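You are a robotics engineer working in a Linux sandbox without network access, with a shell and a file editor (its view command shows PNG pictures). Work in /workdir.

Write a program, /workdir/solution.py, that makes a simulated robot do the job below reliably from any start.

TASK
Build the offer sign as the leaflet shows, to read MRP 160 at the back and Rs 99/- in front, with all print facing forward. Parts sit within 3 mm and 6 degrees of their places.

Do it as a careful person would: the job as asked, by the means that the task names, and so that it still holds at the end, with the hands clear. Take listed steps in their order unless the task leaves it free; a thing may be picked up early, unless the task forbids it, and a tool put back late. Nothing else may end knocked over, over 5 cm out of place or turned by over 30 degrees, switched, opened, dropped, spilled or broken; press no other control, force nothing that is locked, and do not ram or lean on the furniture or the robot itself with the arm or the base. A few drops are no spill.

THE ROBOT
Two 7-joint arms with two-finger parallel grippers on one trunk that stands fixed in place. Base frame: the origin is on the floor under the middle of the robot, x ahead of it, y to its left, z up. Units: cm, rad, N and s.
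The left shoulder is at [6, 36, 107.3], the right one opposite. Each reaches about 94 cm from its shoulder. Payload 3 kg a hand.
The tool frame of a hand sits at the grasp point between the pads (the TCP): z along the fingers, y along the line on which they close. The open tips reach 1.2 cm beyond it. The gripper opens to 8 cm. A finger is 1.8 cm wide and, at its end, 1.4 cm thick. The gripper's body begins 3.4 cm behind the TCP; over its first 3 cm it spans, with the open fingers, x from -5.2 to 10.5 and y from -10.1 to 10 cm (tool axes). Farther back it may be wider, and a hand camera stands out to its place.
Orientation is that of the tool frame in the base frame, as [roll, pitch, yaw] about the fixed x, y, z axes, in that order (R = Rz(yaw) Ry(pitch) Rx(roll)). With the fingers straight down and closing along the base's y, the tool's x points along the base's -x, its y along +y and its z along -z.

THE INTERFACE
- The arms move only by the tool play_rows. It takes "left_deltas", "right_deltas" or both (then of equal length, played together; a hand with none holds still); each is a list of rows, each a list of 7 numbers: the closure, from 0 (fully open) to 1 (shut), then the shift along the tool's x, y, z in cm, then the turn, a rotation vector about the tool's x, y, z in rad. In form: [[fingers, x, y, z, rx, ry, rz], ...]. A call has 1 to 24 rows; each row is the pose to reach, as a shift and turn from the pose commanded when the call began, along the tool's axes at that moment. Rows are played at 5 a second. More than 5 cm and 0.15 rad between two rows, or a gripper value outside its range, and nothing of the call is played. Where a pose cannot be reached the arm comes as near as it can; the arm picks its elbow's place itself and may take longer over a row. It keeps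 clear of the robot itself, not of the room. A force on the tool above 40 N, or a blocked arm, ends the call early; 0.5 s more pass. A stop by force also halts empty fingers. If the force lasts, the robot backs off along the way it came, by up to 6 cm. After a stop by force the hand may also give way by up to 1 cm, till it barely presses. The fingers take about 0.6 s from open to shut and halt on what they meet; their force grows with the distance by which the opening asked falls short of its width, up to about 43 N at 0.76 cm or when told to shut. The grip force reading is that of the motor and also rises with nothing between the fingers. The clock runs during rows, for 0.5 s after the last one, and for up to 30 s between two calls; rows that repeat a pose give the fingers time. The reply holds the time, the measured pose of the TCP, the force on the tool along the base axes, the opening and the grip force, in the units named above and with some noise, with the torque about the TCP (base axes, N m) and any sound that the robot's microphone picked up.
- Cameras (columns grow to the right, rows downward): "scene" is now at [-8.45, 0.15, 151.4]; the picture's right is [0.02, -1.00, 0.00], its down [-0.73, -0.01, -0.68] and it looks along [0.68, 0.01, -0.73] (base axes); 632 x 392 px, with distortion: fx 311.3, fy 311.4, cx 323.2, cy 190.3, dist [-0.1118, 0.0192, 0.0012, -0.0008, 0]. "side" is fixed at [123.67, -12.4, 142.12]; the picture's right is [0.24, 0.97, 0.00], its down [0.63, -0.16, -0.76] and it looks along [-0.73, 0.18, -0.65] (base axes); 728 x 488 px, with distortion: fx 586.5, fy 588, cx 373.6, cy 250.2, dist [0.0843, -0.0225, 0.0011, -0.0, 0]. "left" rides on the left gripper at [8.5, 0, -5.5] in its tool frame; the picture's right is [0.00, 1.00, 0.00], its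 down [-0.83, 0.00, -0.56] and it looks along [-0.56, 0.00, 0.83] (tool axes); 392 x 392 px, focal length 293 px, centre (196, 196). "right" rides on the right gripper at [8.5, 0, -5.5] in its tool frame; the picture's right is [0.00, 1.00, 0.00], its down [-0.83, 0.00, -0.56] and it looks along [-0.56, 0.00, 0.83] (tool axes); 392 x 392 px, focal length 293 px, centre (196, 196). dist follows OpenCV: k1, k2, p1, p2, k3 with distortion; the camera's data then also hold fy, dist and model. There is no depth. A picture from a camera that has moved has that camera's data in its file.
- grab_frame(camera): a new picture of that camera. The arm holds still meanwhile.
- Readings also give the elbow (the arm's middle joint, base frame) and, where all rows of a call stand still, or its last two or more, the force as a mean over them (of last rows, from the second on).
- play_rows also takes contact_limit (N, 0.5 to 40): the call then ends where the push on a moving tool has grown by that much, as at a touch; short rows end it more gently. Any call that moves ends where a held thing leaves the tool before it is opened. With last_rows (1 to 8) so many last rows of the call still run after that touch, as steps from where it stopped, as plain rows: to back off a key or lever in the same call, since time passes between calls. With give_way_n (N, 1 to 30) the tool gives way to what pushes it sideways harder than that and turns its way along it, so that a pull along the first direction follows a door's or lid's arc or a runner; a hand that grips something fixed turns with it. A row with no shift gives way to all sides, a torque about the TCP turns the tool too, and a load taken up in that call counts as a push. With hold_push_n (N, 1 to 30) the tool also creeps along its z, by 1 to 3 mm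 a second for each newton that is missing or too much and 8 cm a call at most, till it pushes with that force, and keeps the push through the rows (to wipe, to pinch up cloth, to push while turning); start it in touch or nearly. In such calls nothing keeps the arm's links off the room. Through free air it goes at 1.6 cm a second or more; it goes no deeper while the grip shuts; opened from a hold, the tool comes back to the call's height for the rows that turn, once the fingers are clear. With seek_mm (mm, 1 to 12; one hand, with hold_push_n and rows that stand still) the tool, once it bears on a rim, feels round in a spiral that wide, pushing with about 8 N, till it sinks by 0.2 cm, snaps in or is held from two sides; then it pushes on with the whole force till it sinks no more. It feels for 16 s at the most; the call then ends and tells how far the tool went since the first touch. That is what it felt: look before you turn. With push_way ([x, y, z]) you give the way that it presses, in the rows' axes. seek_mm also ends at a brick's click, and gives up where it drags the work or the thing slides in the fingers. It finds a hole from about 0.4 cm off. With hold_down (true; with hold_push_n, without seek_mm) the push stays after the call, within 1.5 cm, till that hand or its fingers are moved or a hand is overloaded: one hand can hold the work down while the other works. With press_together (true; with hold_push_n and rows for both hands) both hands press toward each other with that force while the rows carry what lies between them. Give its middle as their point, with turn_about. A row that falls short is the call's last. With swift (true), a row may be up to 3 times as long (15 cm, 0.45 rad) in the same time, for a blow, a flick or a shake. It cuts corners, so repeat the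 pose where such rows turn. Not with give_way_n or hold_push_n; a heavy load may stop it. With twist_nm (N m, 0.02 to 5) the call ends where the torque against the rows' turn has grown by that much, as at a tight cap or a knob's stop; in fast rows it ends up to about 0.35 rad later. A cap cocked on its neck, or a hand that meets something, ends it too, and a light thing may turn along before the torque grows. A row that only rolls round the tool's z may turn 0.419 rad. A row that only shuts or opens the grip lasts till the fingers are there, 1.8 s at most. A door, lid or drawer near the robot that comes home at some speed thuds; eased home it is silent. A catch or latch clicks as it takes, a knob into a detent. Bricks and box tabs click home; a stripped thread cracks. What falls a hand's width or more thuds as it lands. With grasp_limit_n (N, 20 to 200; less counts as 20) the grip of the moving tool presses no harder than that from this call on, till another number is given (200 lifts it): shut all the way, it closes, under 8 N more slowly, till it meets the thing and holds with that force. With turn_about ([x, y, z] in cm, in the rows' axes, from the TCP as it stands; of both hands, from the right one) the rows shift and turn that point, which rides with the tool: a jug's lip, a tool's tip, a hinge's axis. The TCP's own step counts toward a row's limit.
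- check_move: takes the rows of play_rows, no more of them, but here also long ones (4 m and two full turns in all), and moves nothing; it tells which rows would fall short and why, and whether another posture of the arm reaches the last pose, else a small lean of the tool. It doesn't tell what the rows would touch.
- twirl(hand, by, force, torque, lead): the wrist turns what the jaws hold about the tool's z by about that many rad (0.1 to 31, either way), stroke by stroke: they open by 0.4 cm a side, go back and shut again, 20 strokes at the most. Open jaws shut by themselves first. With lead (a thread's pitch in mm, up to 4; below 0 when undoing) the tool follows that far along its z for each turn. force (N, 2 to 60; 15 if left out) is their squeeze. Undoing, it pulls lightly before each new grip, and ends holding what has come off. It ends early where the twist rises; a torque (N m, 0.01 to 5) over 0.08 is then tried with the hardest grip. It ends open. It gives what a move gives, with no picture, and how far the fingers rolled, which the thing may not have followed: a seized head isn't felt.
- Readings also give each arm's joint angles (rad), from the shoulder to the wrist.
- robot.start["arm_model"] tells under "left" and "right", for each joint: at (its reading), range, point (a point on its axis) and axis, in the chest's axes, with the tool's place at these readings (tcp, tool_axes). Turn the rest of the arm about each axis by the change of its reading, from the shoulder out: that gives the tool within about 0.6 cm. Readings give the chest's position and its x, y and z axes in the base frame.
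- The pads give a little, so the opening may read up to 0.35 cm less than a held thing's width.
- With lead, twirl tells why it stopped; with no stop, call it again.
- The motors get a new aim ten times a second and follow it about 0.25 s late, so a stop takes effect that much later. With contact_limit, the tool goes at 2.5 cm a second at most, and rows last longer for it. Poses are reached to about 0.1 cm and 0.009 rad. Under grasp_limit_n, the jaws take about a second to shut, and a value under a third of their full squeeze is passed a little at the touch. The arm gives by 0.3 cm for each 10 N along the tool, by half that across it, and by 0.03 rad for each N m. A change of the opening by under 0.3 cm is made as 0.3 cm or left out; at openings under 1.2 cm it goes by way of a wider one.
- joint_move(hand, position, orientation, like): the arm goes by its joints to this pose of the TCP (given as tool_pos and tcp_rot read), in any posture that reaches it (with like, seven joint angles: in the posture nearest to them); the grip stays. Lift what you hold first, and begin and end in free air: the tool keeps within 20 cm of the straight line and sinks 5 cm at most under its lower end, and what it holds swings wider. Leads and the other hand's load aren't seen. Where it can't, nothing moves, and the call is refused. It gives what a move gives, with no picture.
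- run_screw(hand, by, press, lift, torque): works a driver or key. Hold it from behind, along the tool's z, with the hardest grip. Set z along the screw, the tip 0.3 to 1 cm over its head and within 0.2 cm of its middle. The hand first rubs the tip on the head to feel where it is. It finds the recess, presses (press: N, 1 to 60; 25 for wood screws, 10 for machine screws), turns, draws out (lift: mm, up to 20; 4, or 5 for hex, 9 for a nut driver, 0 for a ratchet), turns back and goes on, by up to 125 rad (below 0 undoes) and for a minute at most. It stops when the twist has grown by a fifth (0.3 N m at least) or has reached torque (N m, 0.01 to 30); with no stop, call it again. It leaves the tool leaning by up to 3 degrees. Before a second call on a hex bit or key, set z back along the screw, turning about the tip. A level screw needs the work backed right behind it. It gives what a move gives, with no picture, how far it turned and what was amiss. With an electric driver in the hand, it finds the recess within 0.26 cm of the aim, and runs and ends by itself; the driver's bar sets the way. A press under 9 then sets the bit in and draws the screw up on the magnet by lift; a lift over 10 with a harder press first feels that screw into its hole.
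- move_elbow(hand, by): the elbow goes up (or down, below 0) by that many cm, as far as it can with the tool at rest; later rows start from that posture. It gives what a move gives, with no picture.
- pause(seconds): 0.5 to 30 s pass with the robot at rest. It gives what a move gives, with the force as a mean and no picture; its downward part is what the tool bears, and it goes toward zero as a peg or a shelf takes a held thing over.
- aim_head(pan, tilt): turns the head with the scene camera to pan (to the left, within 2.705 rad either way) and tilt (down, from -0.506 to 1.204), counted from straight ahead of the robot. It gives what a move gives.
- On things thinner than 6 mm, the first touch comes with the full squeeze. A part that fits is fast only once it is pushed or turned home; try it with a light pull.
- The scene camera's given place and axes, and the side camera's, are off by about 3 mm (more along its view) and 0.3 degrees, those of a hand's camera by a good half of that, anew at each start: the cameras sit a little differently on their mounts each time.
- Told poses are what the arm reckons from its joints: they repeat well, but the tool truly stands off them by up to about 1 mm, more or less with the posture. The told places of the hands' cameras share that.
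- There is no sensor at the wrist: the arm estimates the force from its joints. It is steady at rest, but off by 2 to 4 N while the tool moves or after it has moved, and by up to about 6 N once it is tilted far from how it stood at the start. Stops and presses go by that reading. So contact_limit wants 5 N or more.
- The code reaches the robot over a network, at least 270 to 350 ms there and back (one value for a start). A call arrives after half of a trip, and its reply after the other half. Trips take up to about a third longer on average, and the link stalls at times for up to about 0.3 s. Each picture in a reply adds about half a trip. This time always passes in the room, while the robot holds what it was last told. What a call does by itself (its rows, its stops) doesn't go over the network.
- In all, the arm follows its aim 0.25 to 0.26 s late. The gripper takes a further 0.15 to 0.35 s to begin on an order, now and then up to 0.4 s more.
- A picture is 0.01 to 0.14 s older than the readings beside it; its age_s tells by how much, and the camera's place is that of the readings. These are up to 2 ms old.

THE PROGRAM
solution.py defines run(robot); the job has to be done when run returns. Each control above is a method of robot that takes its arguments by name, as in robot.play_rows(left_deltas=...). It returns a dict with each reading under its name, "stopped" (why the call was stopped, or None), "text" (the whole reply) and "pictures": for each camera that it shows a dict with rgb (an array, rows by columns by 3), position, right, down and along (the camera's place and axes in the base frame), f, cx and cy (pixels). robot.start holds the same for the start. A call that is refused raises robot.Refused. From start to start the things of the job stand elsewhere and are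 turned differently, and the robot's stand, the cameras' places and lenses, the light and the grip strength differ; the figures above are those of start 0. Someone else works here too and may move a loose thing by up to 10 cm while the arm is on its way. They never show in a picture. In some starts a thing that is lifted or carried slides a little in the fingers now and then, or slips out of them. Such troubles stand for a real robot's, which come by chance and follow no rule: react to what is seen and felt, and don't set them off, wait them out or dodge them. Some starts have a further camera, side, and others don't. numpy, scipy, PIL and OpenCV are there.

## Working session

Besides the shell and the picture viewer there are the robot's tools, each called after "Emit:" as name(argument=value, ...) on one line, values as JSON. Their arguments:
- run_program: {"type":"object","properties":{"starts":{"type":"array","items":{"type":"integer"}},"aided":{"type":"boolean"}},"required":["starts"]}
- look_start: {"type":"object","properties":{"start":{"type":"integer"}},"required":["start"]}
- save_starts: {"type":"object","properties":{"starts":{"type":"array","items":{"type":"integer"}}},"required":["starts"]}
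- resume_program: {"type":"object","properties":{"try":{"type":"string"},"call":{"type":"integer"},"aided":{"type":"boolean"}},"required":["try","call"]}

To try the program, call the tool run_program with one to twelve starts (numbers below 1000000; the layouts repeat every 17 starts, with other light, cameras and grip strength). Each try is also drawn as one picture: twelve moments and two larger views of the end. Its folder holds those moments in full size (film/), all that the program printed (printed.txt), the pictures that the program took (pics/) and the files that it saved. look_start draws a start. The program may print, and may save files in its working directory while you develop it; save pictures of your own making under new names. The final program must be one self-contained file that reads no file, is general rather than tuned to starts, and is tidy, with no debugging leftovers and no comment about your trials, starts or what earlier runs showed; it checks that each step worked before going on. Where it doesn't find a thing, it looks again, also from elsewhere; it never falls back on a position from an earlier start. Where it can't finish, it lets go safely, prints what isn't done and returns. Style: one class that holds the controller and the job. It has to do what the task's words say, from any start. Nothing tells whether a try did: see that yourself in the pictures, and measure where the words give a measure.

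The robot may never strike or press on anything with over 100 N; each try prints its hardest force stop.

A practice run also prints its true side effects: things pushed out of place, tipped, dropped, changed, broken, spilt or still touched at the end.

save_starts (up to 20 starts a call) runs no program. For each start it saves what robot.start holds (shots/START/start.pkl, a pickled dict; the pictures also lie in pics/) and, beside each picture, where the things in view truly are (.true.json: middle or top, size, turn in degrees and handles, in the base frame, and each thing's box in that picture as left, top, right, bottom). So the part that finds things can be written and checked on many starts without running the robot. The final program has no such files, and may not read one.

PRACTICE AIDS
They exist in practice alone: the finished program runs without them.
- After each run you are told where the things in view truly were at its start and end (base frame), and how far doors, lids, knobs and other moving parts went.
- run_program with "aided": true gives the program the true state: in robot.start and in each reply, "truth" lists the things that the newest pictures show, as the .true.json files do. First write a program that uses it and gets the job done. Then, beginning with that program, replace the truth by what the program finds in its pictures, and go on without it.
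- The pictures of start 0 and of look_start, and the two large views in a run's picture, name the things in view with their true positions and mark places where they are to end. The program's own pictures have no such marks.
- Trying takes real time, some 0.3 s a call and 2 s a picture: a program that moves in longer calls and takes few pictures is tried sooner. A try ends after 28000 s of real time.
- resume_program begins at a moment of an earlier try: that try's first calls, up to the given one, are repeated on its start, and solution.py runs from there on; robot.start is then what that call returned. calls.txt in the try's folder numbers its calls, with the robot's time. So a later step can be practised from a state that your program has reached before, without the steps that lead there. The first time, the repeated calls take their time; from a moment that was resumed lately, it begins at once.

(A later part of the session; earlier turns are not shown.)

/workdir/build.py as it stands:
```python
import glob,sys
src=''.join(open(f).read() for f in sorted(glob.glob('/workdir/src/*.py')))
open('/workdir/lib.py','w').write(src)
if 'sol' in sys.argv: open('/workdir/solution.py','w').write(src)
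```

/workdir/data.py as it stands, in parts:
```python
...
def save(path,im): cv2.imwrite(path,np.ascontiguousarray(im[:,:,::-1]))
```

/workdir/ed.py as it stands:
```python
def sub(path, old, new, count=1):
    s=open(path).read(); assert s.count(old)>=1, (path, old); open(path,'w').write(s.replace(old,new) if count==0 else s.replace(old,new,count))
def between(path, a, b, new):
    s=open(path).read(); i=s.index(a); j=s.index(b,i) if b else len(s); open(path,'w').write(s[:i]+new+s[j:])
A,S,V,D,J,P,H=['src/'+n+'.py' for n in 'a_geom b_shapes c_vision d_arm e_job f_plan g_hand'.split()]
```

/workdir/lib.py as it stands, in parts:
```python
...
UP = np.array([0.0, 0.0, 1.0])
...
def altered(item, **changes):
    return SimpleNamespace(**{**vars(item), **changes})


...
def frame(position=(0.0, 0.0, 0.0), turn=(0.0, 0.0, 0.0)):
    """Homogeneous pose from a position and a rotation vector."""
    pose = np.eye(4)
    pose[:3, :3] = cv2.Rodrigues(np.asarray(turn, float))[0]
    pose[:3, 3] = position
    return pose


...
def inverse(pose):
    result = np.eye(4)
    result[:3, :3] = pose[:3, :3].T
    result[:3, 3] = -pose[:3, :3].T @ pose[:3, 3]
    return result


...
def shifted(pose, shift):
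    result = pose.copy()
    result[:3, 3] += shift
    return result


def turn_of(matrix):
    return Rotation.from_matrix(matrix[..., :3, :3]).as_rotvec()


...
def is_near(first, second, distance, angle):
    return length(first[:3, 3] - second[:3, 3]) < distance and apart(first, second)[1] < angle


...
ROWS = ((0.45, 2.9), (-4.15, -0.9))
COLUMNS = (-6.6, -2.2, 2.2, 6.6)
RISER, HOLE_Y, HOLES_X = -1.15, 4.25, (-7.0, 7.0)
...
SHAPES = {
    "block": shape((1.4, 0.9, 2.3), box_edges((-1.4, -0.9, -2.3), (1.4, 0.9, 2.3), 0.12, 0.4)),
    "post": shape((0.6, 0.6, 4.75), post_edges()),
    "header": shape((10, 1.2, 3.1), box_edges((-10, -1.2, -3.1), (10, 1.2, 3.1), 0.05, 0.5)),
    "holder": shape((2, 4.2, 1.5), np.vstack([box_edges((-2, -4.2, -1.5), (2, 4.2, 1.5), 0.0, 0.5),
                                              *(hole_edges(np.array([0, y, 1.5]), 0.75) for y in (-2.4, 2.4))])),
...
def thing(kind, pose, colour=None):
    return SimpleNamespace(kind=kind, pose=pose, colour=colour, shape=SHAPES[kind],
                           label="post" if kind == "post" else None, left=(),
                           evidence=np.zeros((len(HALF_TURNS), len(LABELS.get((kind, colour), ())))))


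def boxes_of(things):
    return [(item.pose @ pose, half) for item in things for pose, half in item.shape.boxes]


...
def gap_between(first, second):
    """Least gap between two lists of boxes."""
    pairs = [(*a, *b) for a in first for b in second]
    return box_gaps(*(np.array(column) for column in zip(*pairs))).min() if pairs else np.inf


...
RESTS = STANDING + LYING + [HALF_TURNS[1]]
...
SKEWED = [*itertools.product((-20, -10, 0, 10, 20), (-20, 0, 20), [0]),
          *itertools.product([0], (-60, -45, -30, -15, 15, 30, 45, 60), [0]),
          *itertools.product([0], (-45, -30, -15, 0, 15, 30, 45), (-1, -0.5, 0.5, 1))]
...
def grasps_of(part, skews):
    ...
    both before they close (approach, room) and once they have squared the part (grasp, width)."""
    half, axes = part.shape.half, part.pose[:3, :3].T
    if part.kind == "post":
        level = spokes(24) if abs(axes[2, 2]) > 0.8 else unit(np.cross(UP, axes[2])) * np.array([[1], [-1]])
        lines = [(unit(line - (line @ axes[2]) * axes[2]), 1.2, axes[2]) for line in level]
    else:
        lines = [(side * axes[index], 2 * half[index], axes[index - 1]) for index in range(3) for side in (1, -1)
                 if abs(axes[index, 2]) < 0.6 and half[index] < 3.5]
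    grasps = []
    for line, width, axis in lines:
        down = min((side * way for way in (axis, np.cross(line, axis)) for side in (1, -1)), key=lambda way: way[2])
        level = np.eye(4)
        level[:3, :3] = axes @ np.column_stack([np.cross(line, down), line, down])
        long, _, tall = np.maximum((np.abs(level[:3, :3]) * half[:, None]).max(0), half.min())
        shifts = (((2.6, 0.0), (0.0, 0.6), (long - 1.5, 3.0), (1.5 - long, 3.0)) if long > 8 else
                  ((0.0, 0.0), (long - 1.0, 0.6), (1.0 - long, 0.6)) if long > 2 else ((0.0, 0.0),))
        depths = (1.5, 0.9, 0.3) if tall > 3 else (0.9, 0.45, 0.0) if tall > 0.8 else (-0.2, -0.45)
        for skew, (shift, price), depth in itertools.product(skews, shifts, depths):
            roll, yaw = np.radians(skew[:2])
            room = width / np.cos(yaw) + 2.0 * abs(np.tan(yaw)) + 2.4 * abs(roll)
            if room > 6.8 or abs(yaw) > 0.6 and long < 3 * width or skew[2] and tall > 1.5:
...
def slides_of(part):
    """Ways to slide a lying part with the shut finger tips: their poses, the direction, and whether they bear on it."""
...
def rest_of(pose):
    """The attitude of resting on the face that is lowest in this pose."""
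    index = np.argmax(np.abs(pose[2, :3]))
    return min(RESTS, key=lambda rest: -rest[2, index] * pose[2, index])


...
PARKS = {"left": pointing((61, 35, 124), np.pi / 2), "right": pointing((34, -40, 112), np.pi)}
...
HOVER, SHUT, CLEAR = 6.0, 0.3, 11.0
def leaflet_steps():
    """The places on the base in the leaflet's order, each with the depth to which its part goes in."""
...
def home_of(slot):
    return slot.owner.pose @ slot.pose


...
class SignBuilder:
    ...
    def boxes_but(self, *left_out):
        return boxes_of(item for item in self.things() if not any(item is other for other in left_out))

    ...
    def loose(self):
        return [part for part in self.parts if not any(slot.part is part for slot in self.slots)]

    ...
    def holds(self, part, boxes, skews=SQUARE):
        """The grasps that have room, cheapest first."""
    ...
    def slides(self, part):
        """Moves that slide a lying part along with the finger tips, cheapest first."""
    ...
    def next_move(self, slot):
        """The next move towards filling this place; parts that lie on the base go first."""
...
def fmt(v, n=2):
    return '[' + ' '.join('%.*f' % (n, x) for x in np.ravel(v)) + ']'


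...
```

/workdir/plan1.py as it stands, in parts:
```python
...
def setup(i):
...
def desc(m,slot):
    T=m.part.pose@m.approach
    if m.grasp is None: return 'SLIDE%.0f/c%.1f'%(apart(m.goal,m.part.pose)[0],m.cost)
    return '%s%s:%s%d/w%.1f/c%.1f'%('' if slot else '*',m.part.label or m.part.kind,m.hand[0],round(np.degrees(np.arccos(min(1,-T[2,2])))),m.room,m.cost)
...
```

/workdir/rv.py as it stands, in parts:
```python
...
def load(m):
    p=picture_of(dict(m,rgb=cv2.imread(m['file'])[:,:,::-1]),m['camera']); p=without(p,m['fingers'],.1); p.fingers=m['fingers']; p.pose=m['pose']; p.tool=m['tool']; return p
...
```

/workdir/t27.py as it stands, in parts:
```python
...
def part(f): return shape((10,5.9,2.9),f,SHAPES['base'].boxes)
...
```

```bash
cd /workdir && cat > drop.py <<'E'
# drop.py n seed: my own little model of the base; resting poses (base frame) of a block let go on its way into a slot
import mujoco, sys, pickle
from lib import *
def box(lo,hi):
    lo,hi=np.array(lo)/100,np.array(hi)/100
    return '<geom type="box" pos="%g %g %g" size="%g %g %g"/>'%(*(lo+hi)/2,*(hi-lo)/2)
def model(k):
    g=''
    for (y,top),(y0,y1) in zip(ROWS,((RISER,5.9),(-5.9,RISER))):
        g+=box((-10,y0,-2.9),(10,y1,top-1.2))+box((-10,y0,top-1.2),(10,y-.975,top))+box((-10,y+.975,top-1.2),(10,y1,top))
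        xs=[-10]+[c+s*1.475 for c in COLUMNS for s in(-1,1)]+[10]
        for a,b in zip(xs[::2],xs[1::2]): g+=box((a,y-.975,top-1.2),(b,y+.975,top))
    for s in leaflet_steps()[:k]: g+=box(s.pose[:3,3]-SHAPES['block'].half,s.pose[:3,3]+SHAPES['block'].half)
    return mujoco.MjModel.from_xml_string('<mujoco><option timestep="0.001" cone="elliptic"/><default><geom friction="0.6" solref="0.005 1"/></default><worldbody><geom type="plane" size="1 1 1" pos="0 0 -0.029"/>%s<body><freejoint/><geom type="box" size="0.014 0.009 0.023"/></body></worldbody></mujoco>'%g)
n,seed=int(sys.argv[1]),int(sys.argv[2]); rng=np.random.default_rng(seed); Ms=[model(k) for k in range(8)]; out=[]; tot=Counter()
for _ in range(n):
    k=int(rng.integers(8)); m=Ms[k]; d=mujoco.MjData(m); s=leaflet_steps()[k]
    if rng.random()<.6: p=s.pose[:3,3]+(*rng.normal(size=2)*.25,1.4+rng.random()*3); yaw=rng.normal()*.03; v=rng.normal(size=3)*.05
    else: p=np.array([*(s.pose[:2,3]+rng.normal(size=2)*3),9+rng.random()*3]); yaw=rng.normal()*.7; v=rng.normal(size=3)*.08*(1,1,0)
    d.qpos[:3]=p/100; d.qpos[3:]=(np.cos(yaw/2),0,0,np.sin(yaw/2)); d.qvel[:3]=v; d.qvel[3:]=rng.normal(size=3)*3
    mujoco.mj_forward(m,d)
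    if d.ncon: continue
    mujoco.mj_step(m,d,2500)
    T=frame(d.qpos[:3]*100,Rotation.from_quat(np.roll(d.qpos[3:],-1)).as_rotvec())
    kind='seated' if is_near(T,s.pose,.3,.1) else 'table' if np.abs(T[2,:3]).max()>.999 and T[2,3]<-.5 and gap_between(boxes_of([thing('block',T)]),SHAPES['base'].boxes)>-.1 else 'flat' if np.abs(T[2,:3]).max()>.999 else 'tilted'
    tot[kind,'back' if k<4 else 'front']+=1
    if kind in('flat','tilted'): out.append((k,T))
print(sorted(tot.items())); pickle.dump(out,open('drops.pkl','wb'))
E
python build.py; time python drop.py 1200 0
```

```text
[(('flat', 'back'), 335), (('flat', 'front'), 143), (('seated', 'back'), 5), (('seated', 'front'), 5), (('table', 'back'), 172), (('table', 'front'), 246), (('tilted', 'back'), 108), (('tilted', 'front'), 186)]
real	0m19.982s
user	0m20.037s
sys	0m0.049s
```

```bash
cd /workdir && cat > mcb.py <<'E'
# mcb.py from to [d]: planner coverage of poses resting on the base
from plan1 import *
import copy,os
D=pickle.load(open('drops.pkl','rb')); cache={}
def case(j):
    k,T=D[j]; i=j%17
    if i not in cache: cache[i]=setup(i)
    B=copy.copy(cache[i]); B.parts=[altered(p) for p in B.parts]; B.slots=[altered(s) for s in B.slots]; B.aims=dict(B.aims); B.aims['right']=PARKS['right']; B.failed=[]
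    for s in B.slots[:k]:
        p=[p for p in B.loose() if p.label==s.label][0]; p.pose=home_of(s); s.part=p
    s=B.slots[k]; p=[p for p in B.loose() if p.label==s.label][0]; p.pose=B.base.pose@T
    return i,k,B,s,p
def info(j):
    k,T=D[j]; return '%d L%d k%d at%s up%s'%(j,j%17,k,fmt(T[:3,3],1),fmt(T[2,:3]))
if __name__=='__main__':
  tot=Counter(); js=range(int(sys.argv[1]),int(sys.argv[2])) if sys.argv[1].isdigit() else eval(sys.argv[1])
  for j in js:
    i,k,B,s,p=case(j); t=time.time(); flat='flat' if np.abs(p.pose[2,:3]).max()>.999 else 'tilt'
    if gap_between(boxes_of([p]),B.boxes_but(p,B.base))<-.1: continue
    if 'd' in sys.argv:
        r=''; lab=p.label; p.label=lab if p.pose[2,1]<.5 else None; ok=False
        try:
            for _ in range(14):
                todo=[x for x in B.slots[:k+1] if not x.part]
                if not todo: ok=True; break
                s=todo[0]; m=B.next_move(s); m.part.left+=(m.part.pose,)*int(not m.slot and m.part.pose[2,2]<.9); r+=' '+desc(m,m.slot is s)+('' if m.slot is s else 'H' if m.slot else 'r%d'%[k for k in range(6) if RESTS[k] is rest_of(m.goal)][0]); m.part.pose=m.goal
                p.label=lab if p.label or p.pose[2,1]<.5 else None; B.hand=m.hand; B.aims[m.hand]=shifted(m.goal@(m.approach if m.grasp is None else m.grasp),HOVER*UP)
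                for x in B.slots:
                    if x.part is m.part: x.part=None
                if m.slot: m.slot.part=m.part
        except RuntimeError as e: r+=' FAIL'
        tot[k//4,flat,ok]+=1; print('ok ' if ok else 'BAD',info(j),r,'t%.0f'%(time.time()-t),flush=True)
    else:
        r='square' if B.holds(p,B.boxes_but(p)) else 'skew' if B.holds(p,B.boxes_but(p),SKEWED) else 'none'
        tot[k//4,flat,r]+=1
        if r=='none': print(info(j),flush=True)
  print(sorted(tot.items()))
E
(timeout 550 python mcb.py 0 150 > o1.txt &  timeout 550 python mcb.py 150 300 > o2.txt; wait); cat o1.txt o2.txt
```

```text
0 L0 k6 at[2.0 -3.1 1.1] up[0.37 -0.47 0.80]
3 L3 k5 at[0.4 -2.7 -0.0] up[-0.00 1.00 -0.00]
11 L11 k6 at[0.8 -3.8 -0.0] up[-0.00 -1.00 -0.00]
20 L3 k4 at[-6.6 -3.3 0.6] up[-0.01 -0.60 0.80]
21 L4 k5 at[-2.4 -3.4 1.0] up[0.29 -0.67 0.68]
30 L13 k5 at[-2.8 -4.2 0.6] up[0.48 -0.00 0.88]
31 L14 k5 at[-1.7 -3.3 1.0] up[-0.29 -0.52 0.80]
36 L2 k7 at[5.9 -4.2 0.6] up[0.46 0.00 0.89]
37 L3 k7 at[6.3 -3.3 1.0] up[0.36 -0.55 0.75]
38 L4 k3 at[12.2 -1.8 -0.6] up[-0.00 -0.65 0.76]
39 L5 k4 at[-6.6 -3.3 0.6] up[0.00 -0.60 0.80]
46 L12 k4 at[-6.4 -3.4 1.0] up[-0.27 -0.68 0.68]
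50 L16 k6 at[2.2 -3.2 0.6] up[0.00 -0.59 0.81]
51 L0 k5 at[-1.7 -3.2 0.9] up[-0.33 -0.55 0.77]
54 L3 k7 at[6.6 -3.2 0.6] up[0.00 -0.59 0.81]
55 L4 k5 at[-1.5 -4.2 0.3] up[-0.86 -0.00 0.51]
59 L8 k7 at[6.1 -3.2 0.9] up[0.33 -0.55 0.77]
67 L16 k5 at[-1.9 -3.5 1.0] up[-0.31 -0.55 0.77]
72 L4 k5 at[-2.9 -4.0 0.7] up[0.45 -0.08 0.89]
74 L6 k5 at[-2.2 -3.3 1.0] up[-0.36 -0.62 0.70]
85 L0 k5 at[-1.6 -3.2 1.0] up[-0.31 -0.47 0.83]
113 L11 k5 at[-2.2 -3.4 0.6] up[-0.00 -0.67 0.74]
121 L2 k6 at[2.2 -3.2 0.6] up[-0.00 -0.59 0.80]
128 L9 k7 at[6.3 -3.8 1.1] up[-0.32 -0.46 0.83]
129 L10 k7 at[6.3 -3.6 1.0] up[0.25 -0.67 0.70]
140 L4 k5 at[-2.7 -3.2 0.9] up[0.32 -0.56 0.76]
[((0, 'flat', 'skew'), 2), ((0, 'flat', 'square'), 58), ((0, 'tilt', 'none'), 1), ((0, 'tilt', 'skew'), 2), ((0, 'tilt', 'square'), 20), ((1, 'flat', 'none'), 2), ((1, 'flat', 'skew'), 6), ((1, 'flat', 'square'), 26), ((1, 'tilt', 'none'), 23), ((1, 'tilt', 'skew'), 3), ((1, 'tilt', 'square'), 6)]
150 L14 k7 at[6.2 -3.2 0.9] up[0.33 -0.56 0.76]
159 L6 k4 at[-6.8 -3.2 1.0] up[0.37 -0.52 0.77]
174 L4 k7 at[6.6 -3.2 0.6] up[-0.00 -0.59 0.81]
182 L12 k5 at[-9.2 -2.2 0.5] up[1.00 -0.00 -0.00]
190 L3 k5 at[-3.0 -3.8 1.2] up[-0.56 -0.72 0.41]
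192 L5 k5 at[-2.6 -3.2 1.0] up[0.35 -0.55 0.76]
197 L10 k4 at[-6.9 -3.3 1.0] up[0.33 -0.56 0.76]
199 L12 k7 at[6.1 -4.2 0.6] up[0.54 0.00 0.84]
205 L1 k7 at[6.1 -3.3 1.0] up[0.30 -0.55 0.78]
210 L6 k5 at[-2.7 -4.2 0.6] up[0.57 0.00 0.82]
214 L10 k4 at[-6.5 -3.2 1.1] up[0.50 -0.51 0.70]
245 L7 k6 at[2.1 -3.5 0.8] up[-0.00 -0.80 0.60]
249 L11 k6 at[1.6 -3.2 1.0] up[0.30 -0.50 0.81]
250 L12 k7 at[5.9 -4.1 0.6] up[0.46 -0.00 0.89]
259 L4 k7 at[6.1 -3.2 0.9] up[0.33 -0.55 0.76]
260 L5 k6 at[1.7 -4.2 0.6] up[0.63 0.00 0.78]
272 L0 k4 at[-6.4 -3.4 1.0] up[-0.28 -0.67 0.69]
277 L5 k5 at[-2.6 -3.4 1.1] up[0.27 -0.58 0.77]
279 L7 k5 at[-1.8 -3.2 1.0] up[-0.35 -0.53 0.77]
281 L9 k6 at[1.9 -3.2 1.1] up[0.34 -0.48 0.81]
284 L12 k6 at[4.3 -4.1 -0.0] up[0.00 -1.00 -0.00]
289 L0 k6 at[1.7 -3.2 1.0] up[0.32 -0.56 0.76]
299 L10 k6 at[2.4 -3.4 1.0] up[-0.36 -0.51 0.78]
[((0, 'flat', 'square'), 63), ((0, 'tilt', 'skew'), 1), ((0, 'tilt', 'square'), 19), ((1, 'flat', 'none'), 2), ((1, 'flat', 'skew'), 6), ((1, 'flat', 'square'), 19), ((1, 'tilt', 'none'), 21), ((1, 'tilt', 'skew'), 3), ((1, 'tilt', 'square'), 12)]
```

```bash
cd /workdir && cp -r src src_ctx8 && python - <<'E'
from ed import *
sub(D,'''    grasps = []
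    for line, width, axis in lines:
        down = min((side * way for way in (axis, np.cross(line, axis)) for side in (1, -1)), key=lambda way: way[2])
        level = np.eye(4)
''','''    grasps, ways = [], [(line, width, side * way) for line, width, axis in lines
                        for way in (axis, np.cross(line, axis)) for side in (1, -1) if side * way[2] < -0.3]
    for line, width, down in ways:
        level = np.eye(4)
''')
E
python build.py; (timeout 550 python mcb.py 0 150 > o1.txt &  timeout 550 python mcb.py 150 300 > o2.txt; wait); cat o1.txt o2.txt
```

```text
0 L0 k6 at[2.0 -3.1 1.1] up[0.37 -0.47 0.80]
3 L3 k5 at[0.4 -2.7 -0.0] up[-0.00 1.00 -0.00]
11 L11 k6 at[0.8 -3.8 -0.0] up[-0.00 -1.00 -0.00]
21 L4 k5 at[-2.4 -3.4 1.0] up[0.29 -0.67 0.68]
30 L13 k5 at[-2.8 -4.2 0.6] up[0.48 -0.00 0.88]
36 L2 k7 at[5.9 -4.2 0.6] up[0.46 0.00 0.89]
37 L3 k7 at[6.3 -3.3 1.0] up[0.36 -0.55 0.75]
50 L16 k6 at[2.2 -3.2 0.6] up[0.00 -0.59 0.81]
54 L3 k7 at[6.6 -3.2 0.6] up[0.00 -0.59 0.81]
55 L4 k5 at[-1.5 -4.2 0.3] up[-0.86 -0.00 0.51]
59 L8 k7 at[6.1 -3.2 0.9] up[0.33 -0.55 0.77]
72 L4 k5 at[-2.9 -4.0 0.7] up[0.45 -0.08 0.89]
113 L11 k5 at[-2.2 -3.4 0.6] up[-0.00 -0.67 0.74]
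121 L2 k6 at[2.2 -3.2 0.6] up[-0.00 -0.59 0.80]
129 L10 k7 at[6.3 -3.6 1.0] up[0.25 -0.67 0.70]
[((0, 'flat', 'skew'), 2), ((0, 'flat', 'square'), 58), ((0, 'tilt', 'skew'), 3), ((0, 'tilt', 'square'), 20), ((1, 'flat', 'none'), 2), ((1, 'flat', 'skew'), 6), ((1, 'flat', 'square'), 26), ((1, 'tilt', 'none'), 13), ((1, 'tilt', 'skew'), 4), ((1, 'tilt', 'square'), 15)]
150 L14 k7 at[6.2 -3.2 0.9] up[0.33 -0.56 0.76]
174 L4 k7 at[6.6 -3.2 0.6] up[-0.00 -0.59 0.81]
182 L12 k5 at[-9.2 -2.2 0.5] up[1.00 -0.00 -0.00]
190 L3 k5 at[-3.0 -3.8 1.2] up[-0.56 -0.72 0.41]
192 L5 k5 at[-2.6 -3.2 1.0] up[0.35 -0.55 0.76]
199 L12 k7 at[6.1 -4.2 0.6] up[0.54 0.00 0.84]
205 L1 k7 at[6.1 -3.3 1.0] up[0.30 -0.55 0.78]
210 L6 k5 at[-2.7 -4.2 0.6] up[0.57 0.00 0.82]
245 L7 k6 at[2.1 -3.5 0.8] up[-0.00 -0.80 0.60]
249 L11 k6 at[1.6 -3.2 1.0] up[0.30 -0.50 0.81]
250 L12 k7 at[5.9 -4.1 0.6] up[0.46 -0.00 0.89]
259 L4 k7 at[6.1 -3.2 0.9] up[0.33 -0.55 0.76]
260 L5 k6 at[1.7 -4.2 0.6] up[0.63 0.00 0.78]
281 L9 k6 at[1.9 -3.2 1.1] up[0.34 -0.48 0.81]
284 L12 k6 at[4.3 -4.1 -0.0] up[0.00 -1.00 -0.00]
289 L0 k6 at[1.7 -3.2 1.0] up[0.32 -0.56 0.76]
[((0, 'flat', 'square'), 63), ((0, 'tilt', 'skew'), 1), ((0, 'tilt', 'square'), 19), ((1, 'flat', 'none'), 2), ((1, 'flat', 'skew'), 6), ((1, 'flat', 'square'), 19), ((1, 'tilt', 'none'), 14), ((1, 'tilt', 'skew'), 5), ((1, 'tilt', 'square'), 17)]
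```

```bash
cd /workdir && python plan1.py 0 2 5 12; sed -n '/MOVE 9/,/MOVE post/p' runs/034_start75/log.txt | grep -v picture | cut -c1-170 | head -44
```

```text
0  MRP:r20/w2.8/c5.0 1:r0/w1.8/c0.7 6:r0/w1.8/c1.6 0:r0/w1.8/c0.7 Rs:r0/w2.8/c1.3 9:r0/w1.8/c4.2 *9:r30/w2.8/c13.2 9:r0/w1.8/c3.8 */-:l0/w2.8/c8.8 /-:l0/w1.8/c3.8 post:l0/w1.2/c0.5 post:l10/w1.2/c1.3 BLEACH:l20/w3.2/c4.5 t29
2  MRP:l10/w2.4/c4.2 1:l0/w1.8/c1.2 6:l0/w1.8/c0.8 *0:r0/w2.8/c4.2 0:r0/w1.8/c0.7 Rs:l10/w2.8/c4.0 9:l0/w1.8/c3.8 9:l0/w1.8/c4.2 /-:l10/w2.2/c8.5 post:l0/w1.2/c0.5 post:l0/w1.2/c0.9 BLEACH:l10/w2.4/c7.2 t22
5  MRP:l0/w1.8/c1.1 1:r0/w1.8/c1.1 6:r0/w1.8/c0.7 0:l0/w1.8/c1.5 Rs:l10/w2.8/c2.7 9:l0/w1.8/c3.8 *9:l0/w2.8/c7.2 9:l0/w1.8/c3.8 */-:l10/w2.8/c8.9 /-:l0/w1.8/c3.8 post:l0/w1.2/c0.5 post:l0/w1.2/c0.5 BLEACH:r30/w2.4/c10.6 t33
12  MRP:r0/w1.8/c0.8 1:r0/w1.8/c0.7 6:r0/w1.8/c0.7 0:l0/w1.8/c1.2 Rs:l0/w2.8/c3.0 9:l0/w1.8/c4.0 9:r0/w1.8/c4.2 /-:r0/w1.8/c3.8 post:r0/w1.2/c0.6 post:l0/w1.2/c0.9 BLEACH:r0/w2.4/c2.3 t9
 403.7 MOVE 9 right to slot w1.8/1.8 cost 4.2 lean 0->0
 411.6   . play l 0 elbow [55.36 -1.41 84.10] o4.20 g0 F[-0 1 0] q[0.3 0.6 0.3 1.9 -0.3 0.7 -0.8] e26  
 413.9   . play l 7  [58.27 16.68 105.15] o4.20 g0 F[-1 -1 0] q[0.0 0.1 0.3 2.1 -0.0 1.0 -1.2] e33  
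 415.9   . play l 6  [61.08 34.86 124.21] o4.20 g0 F[-0 0 2] q[-0.1 -0.0 0.1 1.7 0.0 1.5 -1.6] e36  
 418.3   . play r 8  [51.58 -26.92 98.46] o3.19 g0 F[-3 -0 3] q[0.4 -0.1 -0.2 2.5 -0.0 0.8 -0.7] e-36  
 420.5   . play r 7  [66.90 -15.68 86.61] o3.19 g0 F[-2 -1 2] q[0.4 0.5 -0.0 1.9 0.0 0.7 -1.5] e-28  
 422.1   . play r 1 {'contact_limit': 10} [66.89 -15.67 84.64] o3.19 g0 F[-2 0 4] q[0.4 0.6 -0.0 1.9 0.0 0.7 -1.5] e-28  
 422.1   base  q[0.66] moved [-0.01 -0.04 -0.01][0.0 0.0 -0.1] err [-0.03 0.04 0.02] yaw 0.1 tilt 0.0/0
 422.1   confirm 9 q[1.00] moved [-0.09 -0.05 -0.00][0.0 -0.0 -1.3] err [0.00 -0.09 0.05] yaw 0.2 tilt 0.0/0
 425.1   . play r 4 {'contact_limit': 8} [66.86 -15.69 80.67] o3.19 g0 F[-2 0 2] q[0.4 0.7 -0.0 1.8 0.0 0.6 -1.5] e-27  
 425.1   confirm 9 q[1.00] moved [-0.02 0.03 -0.05][0.0 -0.0 -0.2] err [-0.02 -0.06 0.00] yaw -0.1 tilt 0.0/0
 427.1   . play r 3 {'contact_limit': 8} [66.77 -15.67 78.59] o3.19 g0 F[-2 0 2] q[0.4 0.7 -0.1 1.8 0.1 0.6 -1.5] e-27  
 427.1   confirm 9 q[1.00] moved [-0.00 0.01 -0.02][-0.0 -0.0 -0.1] err [-0.02 -0.04 -0.01] yaw -0.1 tilt 0.0/0
 429.4   . play r 3  [66.84 -15.72 78.63] o1.72 g40 F[-1 -0 2] q[0.4 0.7 -0.1 1.8 0.1 0.6 -1.5] e-27  
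 430.6   . play r 2  [66.80 -15.73 79.93] o1.72 g41 F[-1 -0 1] q[0.4 0.7 -0.1 1.8 0.1 0.6 -1.5] e-27  
 430.6   hold 9 q[1.00] moved [-0.02 -0.01 0.01][-0.3 0.2 -0.0] err [-0.02 -0.04 -0.03] yaw 0.1 tilt 0.2/0
 433.2   . play r 6  [63.63 -9.15 82.32] o1.72 g40 F[-1 -2 1] q[0.4 0.6 0.1 1.9 -0.1 0.7 -1.9] e-27  
 435.2   . play r 6  [60.01 -1.45 82.87] o1.72 g40 F[-2 0 3] q[0.4 0.6 0.2 1.9 -0.2 0.7 -2.4] e-26  
 435.2   hold 9 q[0.94] moved [0.01 -0.00 -0.02][-0.0 -0.1 -0.0] err [0.05 -0.05 -0.09] yaw -0.1 tilt 0.2/0
 435.2   base  q[0.96] moved [0.09 -0.06 0.01][-0.0 -0.0 -0.3] err [0.07 0.02 0.03] yaw -0.1 tilt 0.0/0
 437.2   . play r 2 {'contact_limit': 10} [60.00 -1.47 81.14] o1.72 g40 F[-2 -0 3] q[0.4 0.7 0.2 1.8 -0.2 0.7 -2.4] e-25  
 437.2   hold 9 q[0.97] moved [0.00 -0.00 0.02][-0.0 -0.0 -0.0] err [0.04 -0.08 0.02] yaw -0.1 tilt 0.2/0
 437.2   base  q[0.91] moved [0.07 -0.07 -0.00][-0.0 -0.0 -0.3] err [0.06 0.01 0.03] yaw -0.2 tilt 0.0/0
 438.7   . play r 1 {'contact_limit': 10} [60.00 -1.48 81.16] o1.72 g39 F[-2 -0 2] q[0.4 0.7 0.2 1.8 -0.2 0.7 -2.4] e-25  
 440.3   . play r 4 {'contact_limit': 10} [59.92 -1.51 79.98] o1.72 g40 F[-1 0 3] q[0.4 0.7 0.2 1.8 -0.2 0.6 -2.4] e-25  
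 440.3   inserted [-0.03 -0.04 0.51] [0.50]
 442.1   . play r 3  [59.92 -1.50 79.99] o2.20 g0 F[-2 0 3] q[0.4 0.7 0.2 1.8 -0.2 0.6 -2.4] e-25  
 444.1   . play r 6  [59.92 -1.48 85.97] o2.20 g0 F[-2 1 1] q[0.3 0.6 0.3 1.9 -0.2 0.7 -2.4] e-26  
 444.1   base  q[0.92] moved [0.08 -0.07 0.01][0.0 -0.0 -0.3] err [0.06 0.01 0.04] yaw -0.1 tilt 0.0/0
 444.1   sits 9 q[1.00] moved [0.02 -0.02 0.02][0.0 0.1 0.0] err [0.09 -0.01 0.06] yaw -0.1 tilt 0.1/0
 444.1 MOVE 9 right to table [69.0 -12.0 76.3] w2.8/2.8 cost 6.9 lean 0->0
 453.4   . play r 8  [64.53 -4.36 85.88] o4.20 g0 F[-2 -0 2] q[0.4 0.6 0.1 1.7 -0.0 0.8 -1.6] e-25  
 455.6   . play r 7  [68.45 -6.95 85.72] o4.20 g0 F[-1 -1 2] q[0.5 0.7 -0.1 1.6 0.1 0.8 -0.9] e-24  
 457.2   . play r 1 {'contact_limit': 10} [68.49 -6.96 83.76] o4.20 g0 F[-2 1 3] q[0.5 0.7 -0.1 1.6 0.1 0.8 -0.9] e-23  
 457.2   base  q[0.77] moved [-0.09 -0.03 -0.03][0.0 0.0 0.2] err [-0.04 -0.02 -0.01] yaw 0.0 tilt 0.0/0
 457.2   confirm 9 q[0.97] moved [-0.07 -0.06 -0.00][0.0 -0.0 0.1] err [-0.01 -0.12 0.06] yaw 0.2 tilt 0.0/0
 460.4   . play r 5 {'contact_limit': 8} [68.43 -6.96 79.75] o4.20 g0 F[-0 -1 2] q[0.5 0.8 -0.1 1.6 0.1 0.7 -0.9] e-23  
 460.4   confirm 9 q[1.00] moved [0.00 0.03 -0.06][-0.0 -0.0 0.0] err [-0.01 -0.09 0.00] yaw 0.3 tilt 0.0/0
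 462.6   . play r 3 {'contact_limit': 8} [68.44 -6.99 77.73] o4.20 g0 F[-1 1 1] q[0.5 0.8 -0.1 1.6 0.1 0.7 -0.9] e-22  
 462.6   confirm 9 q[1.00] moved [-0.01 0.01 0.00][-0.0 -0.0 -0.0] err [-0.02 -0.08 0.00] yaw 0.2 tilt 0.0/0
 465.0   . play r 3  [68.43 -7.00 77.69] o2.79 g40 F[-1 1 2] q[0.5 0.8 -0.1 1.6 0.1 0.7 -0.9] e-22  
 466.2   . play r 2  [68.42 -6.99 79.02] o2.79 g40 F[-2 0 2] q[0.5 0.8 -0.1 1.6 0.1 0.7 -0.9] e-22  
 466.2   hold 9 q[1.00] moved [-0.01 0.03 0.02][-0.1 0.1 0.0] err [-0.01 0.04 0.01] yaw 0.5 tilt 0.2/0
 469.4   . play r 8  [68.70 -9.27 80.99] o2.79 g40 F[-1 0 2] q[0.6 0.8 -0.3 1.7 0.3 0.7 -0.2] e-21  
```

```bash
cd /workdir && (timeout 570 python mcb.py "[3,11,182,284,20,31,39,46,51,67,74,85,128,140]" x d > o1.txt &  timeout 570 python mcb.py "[j for j in range(1,60) if j not in (0,3,11,20,21,30,31,36,37,39,46,50,51,54,55,59)]" x d > o2.txt; wait); cut -c1-230 o1.txt; echo; cut -c1-230 o2.txt
```

```text
BAD 3 L3 k5 at[0.4 -2.7 -0.0] up[-0.00 1.00 -0.00]  *9:r0/w1.8/c0.7r0 FAIL t8
BAD 11 L11 k6 at[0.8 -3.8 -0.0] up[-0.00 -1.00 -0.00]  */-:r0/w2.8/c1.3r0 FAIL t6
BAD 182 L12 k5 at[-9.2 -2.2 0.5] up[1.00 -0.00 -0.00]  FAIL t2
ok  284 L12 k6 at[4.3 -4.1 -0.0] up[0.00 -1.00 -0.00]  SLIDE3/c1.2r4 *9:l10/w4.6/c22.5r4 *9:l30/w2.8/c21.6r0 9:l0/w1.8/c3.8 t18
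ok  20 L3 k4 at[-6.6 -3.3 0.6] up[-0.01 -0.60 0.80]  Rs:l13/w2.8/c16.1 t6
ok  31 L14 k5 at[-1.7 -3.3 1.0] up[-0.29 -0.52 0.80]  *9:l24/w2.8/c20.8r0 9:l0/w1.8/c3.8 t6
ok  39 L5 k4 at[-6.6 -3.3 0.6] up[0.00 -0.60 0.80]  Rs:l13/w2.8/c14.6 t6
ok  46 L12 k4 at[-6.4 -3.4 1.0] up[-0.27 -0.68 0.68]  Rs:r17/w2.8/c15.3 t3
ok  51 L0 k5 at[-1.7 -3.2 0.9] up[-0.33 -0.55 0.77]  *9:l30/w2.8/c21.6r0 9:l0/w1.8/c3.8 t4
ok  67 L16 k5 at[-1.9 -3.5 1.0] up[-0.31 -0.55 0.77]  *9:r38/w2.8/c24.4r4 *9:r0/w2.8/c6.9r0 9:r0/w1.8/c3.8 t21
ok  74 L6 k5 at[-2.2 -3.3 1.0] up[-0.36 -0.62 0.70]  *9:l28/w2.8/c22.1r0 9:l0/w1.8/c3.8 t10
ok  85 L0 k5 at[-1.6 -3.2 1.0] up[-0.31 -0.47 0.83]  *9:l27/w2.8/c21.4r0 9:l0/w1.8/c3.8 t4
ok  128 L9 k7 at[6.3 -3.8 1.1] up[-0.32 -0.46 0.83]  */-:r63/w4.9/c22.1r4 */-:r30/w2.8/c21.6r0 /-:r0/w1.8/c3.8 t13
ok  140 L4 k5 at[-2.7 -3.2 0.9] up[0.32 -0.56 0.76]  *9:l17/w7.0/c23.6r0 9:l0/w1.8/c3.8 t10
[((1, 'flat', False), 3), ((1, 'flat', True), 1), ((1, 'tilt', True), 10)]

ok  1 L1 k5 at[-3.1 -3.1 1.4] up[-0.00 0.00 1.00]  *9:r50/w2.8/c23.1r0 9:r0/w1.8/c3.8 t5
ok  2 L2 k1 at[-2.3 -7.4 -0.8] up[0.00 -0.82 0.57]  *1:l5/w2.8/c17.3r0 1:l0/w1.8/c0.7 t5
ok  4 L4 k0 at[-6.8 -4.3 0.5] up[1.00 0.00 -0.00]  *MRP:r0/w1.8/c17.1r2 MRP:r60/w1.8/c16.4 t14
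ok  5 L5 k0 at[-8.9 0.6 3.8] up[-0.00 1.00 -0.00]  *block:l60/w2.8/c17.6r0 MRP:l0/w1.8/c0.7 t1
ok  6 L6 k7 at[6.3 -4.6 1.4] up[-0.00 -0.00 1.00]  /-:r0/w1.8/c4.7 t0
ok  7 L7 k2 at[5.6 3.2 5.2] up[-0.00 0.00 1.00]  6:r0/w1.8/c0.7 t0
ok  8 L8 k0 at[-5.8 -7.9 -1.0] up[-0.00 -0.86 0.51]  MRP:l0/w2.8/c15.6 t5
ok  9 L9 k1 at[0.6 -4.0 0.5] up[1.00 -0.00 -0.00]  *1:r0/w5.6/c20.9r2 1:r30/w1.8/c15.7 t26
ok  10 L10 k5 at[-3.0 -2.4 1.4] up[-0.00 -0.00 1.00]  *9:r14/w4.1/c13.4r0 9:r0/w1.8/c3.8 t6
ok  12 L12 k7 at[6.0 -4.2 1.4] up[-0.00 0.00 1.00]  /-:r0/w2.4/c6.3 t1
ok  13 L13 k7 at[6.6 -4.4 1.4] up[-0.00 0.00 1.00]  */-:r10/w1.8/c9.0r0 /-:r0/w1.8/c3.8 t7
ok  14 L14 k0 at[-3.2 -4.9 0.5] up[-1.00 -0.00 -0.00]  MRP:r30/w1.8/c15.8 t5
ok  15 L15 k0 at[-7.0 2.9 3.8] up[-0.00 -1.00 -0.00]  *MRP:r40/w2.8/c17.3r0 MRP:r0/w1.8/c0.7 t4
ok  16 L16 k4 at[-6.7 4.7 3.8] up[0.00 -1.00 -0.00]  Rs:l40/w2.8/c16.9 t4
ok  17 L0 k6 at[2.4 -4.7 1.4] up[0.00 -0.00 1.00]  9:r0/w1.8/c4.5 t0
ok  18 L1 k7 at[6.3 -4.2 1.4] up[-0.00 -0.00 1.00]  */-:l20/w1.8/c11.7r0 /-:l0/w1.8/c4.3 t8
ok  19 L2 k7 at[6.9 -4.2 1.4] up[0.00 0.00 1.00]  */-:r0/w2.8/c8.6r0 /-:r0/w1.8/c3.8 t7
ok  22 L5 k1 at[-1.8 2.2 3.8] up[0.00 -1.00 -0.00]  *1:l40/w2.8/c17.7r0 1:r0/w1.8/c1.1 t2
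ok  23 L6 k2 at[2.9 -4.5 -0.0] up[0.00 1.00 -0.00]  *block:r40/w2.8/c14.6r0 6:r0/w1.8/c0.8 t1
ok  24 L7 k4 at[-4.8 -5.5 -0.0] up[0.00 1.00 -0.00]  *block:r40/w2.8/c14.6r0 Rs:r0/w1.8/c3.8 t1
ok  25 L8 k3 at[6.0 2.7 3.8] up[0.00 -1.00 -0.00]  *0:r0/w4.6/c22.8r4 *0:r0/w4.6/c21.4r4 *0:r30/w2.8/c18.5r0 0:r0/w1.8/c0.7 t18
ok  26 L9 k0 at[-7.4 0.4 4.1] up[0.85 0.00 0.53]  MRP:r58/w1.8/c1.2 t0
ok  27 L10 k1 at[-0.1 1.9 3.8] up[0.00 -1.00 0.00]  *1:r40/w2.8/c17.3r0 1:r0/w1.8/c0.7 t4
ok  28 L11 k3 at[6.6 0.2 5.2] up[-0.00 -0.00 1.00]  0:r0/w1.8/c0.7 t0
ok  29 L12 k1 at[-2.4 -0.2 5.0] up[0.29 0.34 0.89]  1:r27/w1.8/c0.7 t0
ok  32 L15 k4 at[-1.6 -5.4 -0.0] up[-0.00 -1.00 0.00]  *Rs:r0/w6.5/c25.6r4 *Rs:l30/w2.8/c20.8r0 Rs:l0/w2.8/c2.4 t10
ok  33 L16 k3 at[6.9 2.3 3.8] up[-0.00 -1.00 -0.00]  *0:l40/w2.8/c18.1r0 0:l0/w1.8/c0.7 t2
ok  34 L0 k1 at[-2.5 0.5 5.2] up[-0.00 -0.00 1.00]  1:r0/w1.8/c0.7 t0
ok  35 L1 k2 at[2.1 -8.2 -1.0] up[0.19 -0.91 0.37]  *6:r5/w4.4/c20.7r0 6:r0/w1.8/c0.7 t6
ok  38 L4 k3 at[12.2 -1.8 -0.6] up[-0.00 -0.65 0.76]  *0:r12/w3.2/c33.4r4 *0:r30/w2.8/c18.5r0 0:r0/w1.8/c0.7 t8
ok  40 L6 k1 at[0.4 -0.5 3.8] up[0.00 1.00 -0.00]  *block:r40/w2.8/c14.6r0 1:r0/w1.8/c0.9 t1
ok  41 L7 k0 at[-7.4 -7.7 -0.9] up[-0.00 -0.84 0.54]  MRP:l3/w2.8/c15.8 t6
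ok  42 L8 k6 at[3.0 -3.5 1.1] up[-0.36 -0.72 0.59]  *9:l23/w2.8/c22.2r0 9:r0/w1.8/c4.6 t2
ok  43 L9 k6 at[2.2 -4.2 1.4] up[0.00 0.00 1.00]  *9:l10/w1.8/c10.0r0 9:l0/w1.8/c3.8 t5
ok  44 L10 k3 at[7.9 1.8 3.8] up[0.00 -1.00 -0.00]  *0:r0/w2.8/c20.7r4 *0:r30/w2.8/c18.5r0 0:r0/w1.8/c0.7 t11
ok  45 L11 k4 at[-6.2 -3.4 1.4] up[0.00 0.00 1.00]  Rs:l10/w2.8/c2.5 t0
ok  47 L13 k5 at[-1.7 -7.0 -0.6] up[0.37 0.81 -0.45]  9:l0/w1.8/c4.2 t0
ok  48 L14 k5 at[-2.6 -7.0 -0.6] up[-0.46 0.79 -0.40]  9:r0/w1.8/c4.5 t0
ok  49 L15 k0 at[-6.5 0.2 5.2] up[0.00 -0.00 1.00]  MRP:r0/w1.8/c0.7 t0
ok  52 L1 k3 at[5.0 -5.2 -0.0] up[-0.00 1.00 -0.00]  *block:r0/w2.8/c21.0r3 *block:r30/w2.8/c15.8r0 0:r0/w1.8/c0.7 t7
ok  53 L2 k2 at[2.5 2.7 3.8] up[-0.00 -1.00 -0.00]  *6:l40/w2.8/c18.3r0 6:r0/w1.8/c1.1 t3
ok  56 L5 k0 at[-6.1 -7.6 -0.8] up[-0.19 -0.87 0.45]  MRP:l11/w2.8/c15.7 t2
ok  57 L6 k6 at[1.6 -4.5 1.4] up[-0.00 -0.00 1.00]  9:r0/w1.8/c4.9 t0
ok  58 L7 k4 at[-7.3 -3.6 1.4] up[-0.00 0.00 1.00]  Rs:l0/w2.8/c2.6 t0
[((0, 'flat', True), 18), ((0, 'tilt', True), 8), ((1, 'flat', True), 15), ((1, 'tilt', True), 3)]
```

```bash
cd /workdir && cat > d1.py <<'E'
from mcb import *
from rv import top
ims=[]
for j in eval(sys.argv[1]):
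    i,k,B,s,p=case(j); ms=B.slides(p)
    print(info(j),'yaw',fmt(np.degrees(turn_of(D[j][1])),0),len(ms),[fmt((inverse(B.base.pose)@m.goal)[:2,3]-D[j][1][:2,3],1)+m.hand[0] for m in ms[:12]], [len(x) for x in (slides_of(p),)])
    ims.append(top(B,p,S=360,R=14))
while len(ims)%4: ims.append(ims[0]*0)
save('v/a.png',np.vstack([np.hstack(ims[i:i+4]) for i in range(0,len(ims),4)]))
E
python d1.py "[3,11,182,284]"
```

```text
3 L3 k5 at[0.4 -2.7 -0.0] up[-0.00 1.00 -0.00] yaw [71 66 66] 0 [] [16]
11 L11 k6 at[0.8 -3.8 -0.0] up[-0.00 -1.00 -0.00] yaw [-90 -10 10] 0 [] [16]
182 L12 k5 at[-9.2 -2.2 0.5] up[1.00 -0.00 -0.00] yaw [-2 -90 -2] 0 [] [16]
284 L12 k6 at[4.3 -4.1 -0.0] up[0.00 -1.00 -0.00] yaw [-85 35 -35] 147 ['[-1.5 -0.0]l', '[-1.5 -0.0]r', '[-1.4 -0.6]l', '[-1.4 -0.6]r', '[1.4 -0.6]l', '[1.4 -0.6]r', '[1.5 0.0]l', '[1.5 0.0]r', '[1.1 -1.1]l', '[1.1 -1.1]r', '[-1.1 -1.1]l', '[-1.1 -1.1]r'] [16]
```

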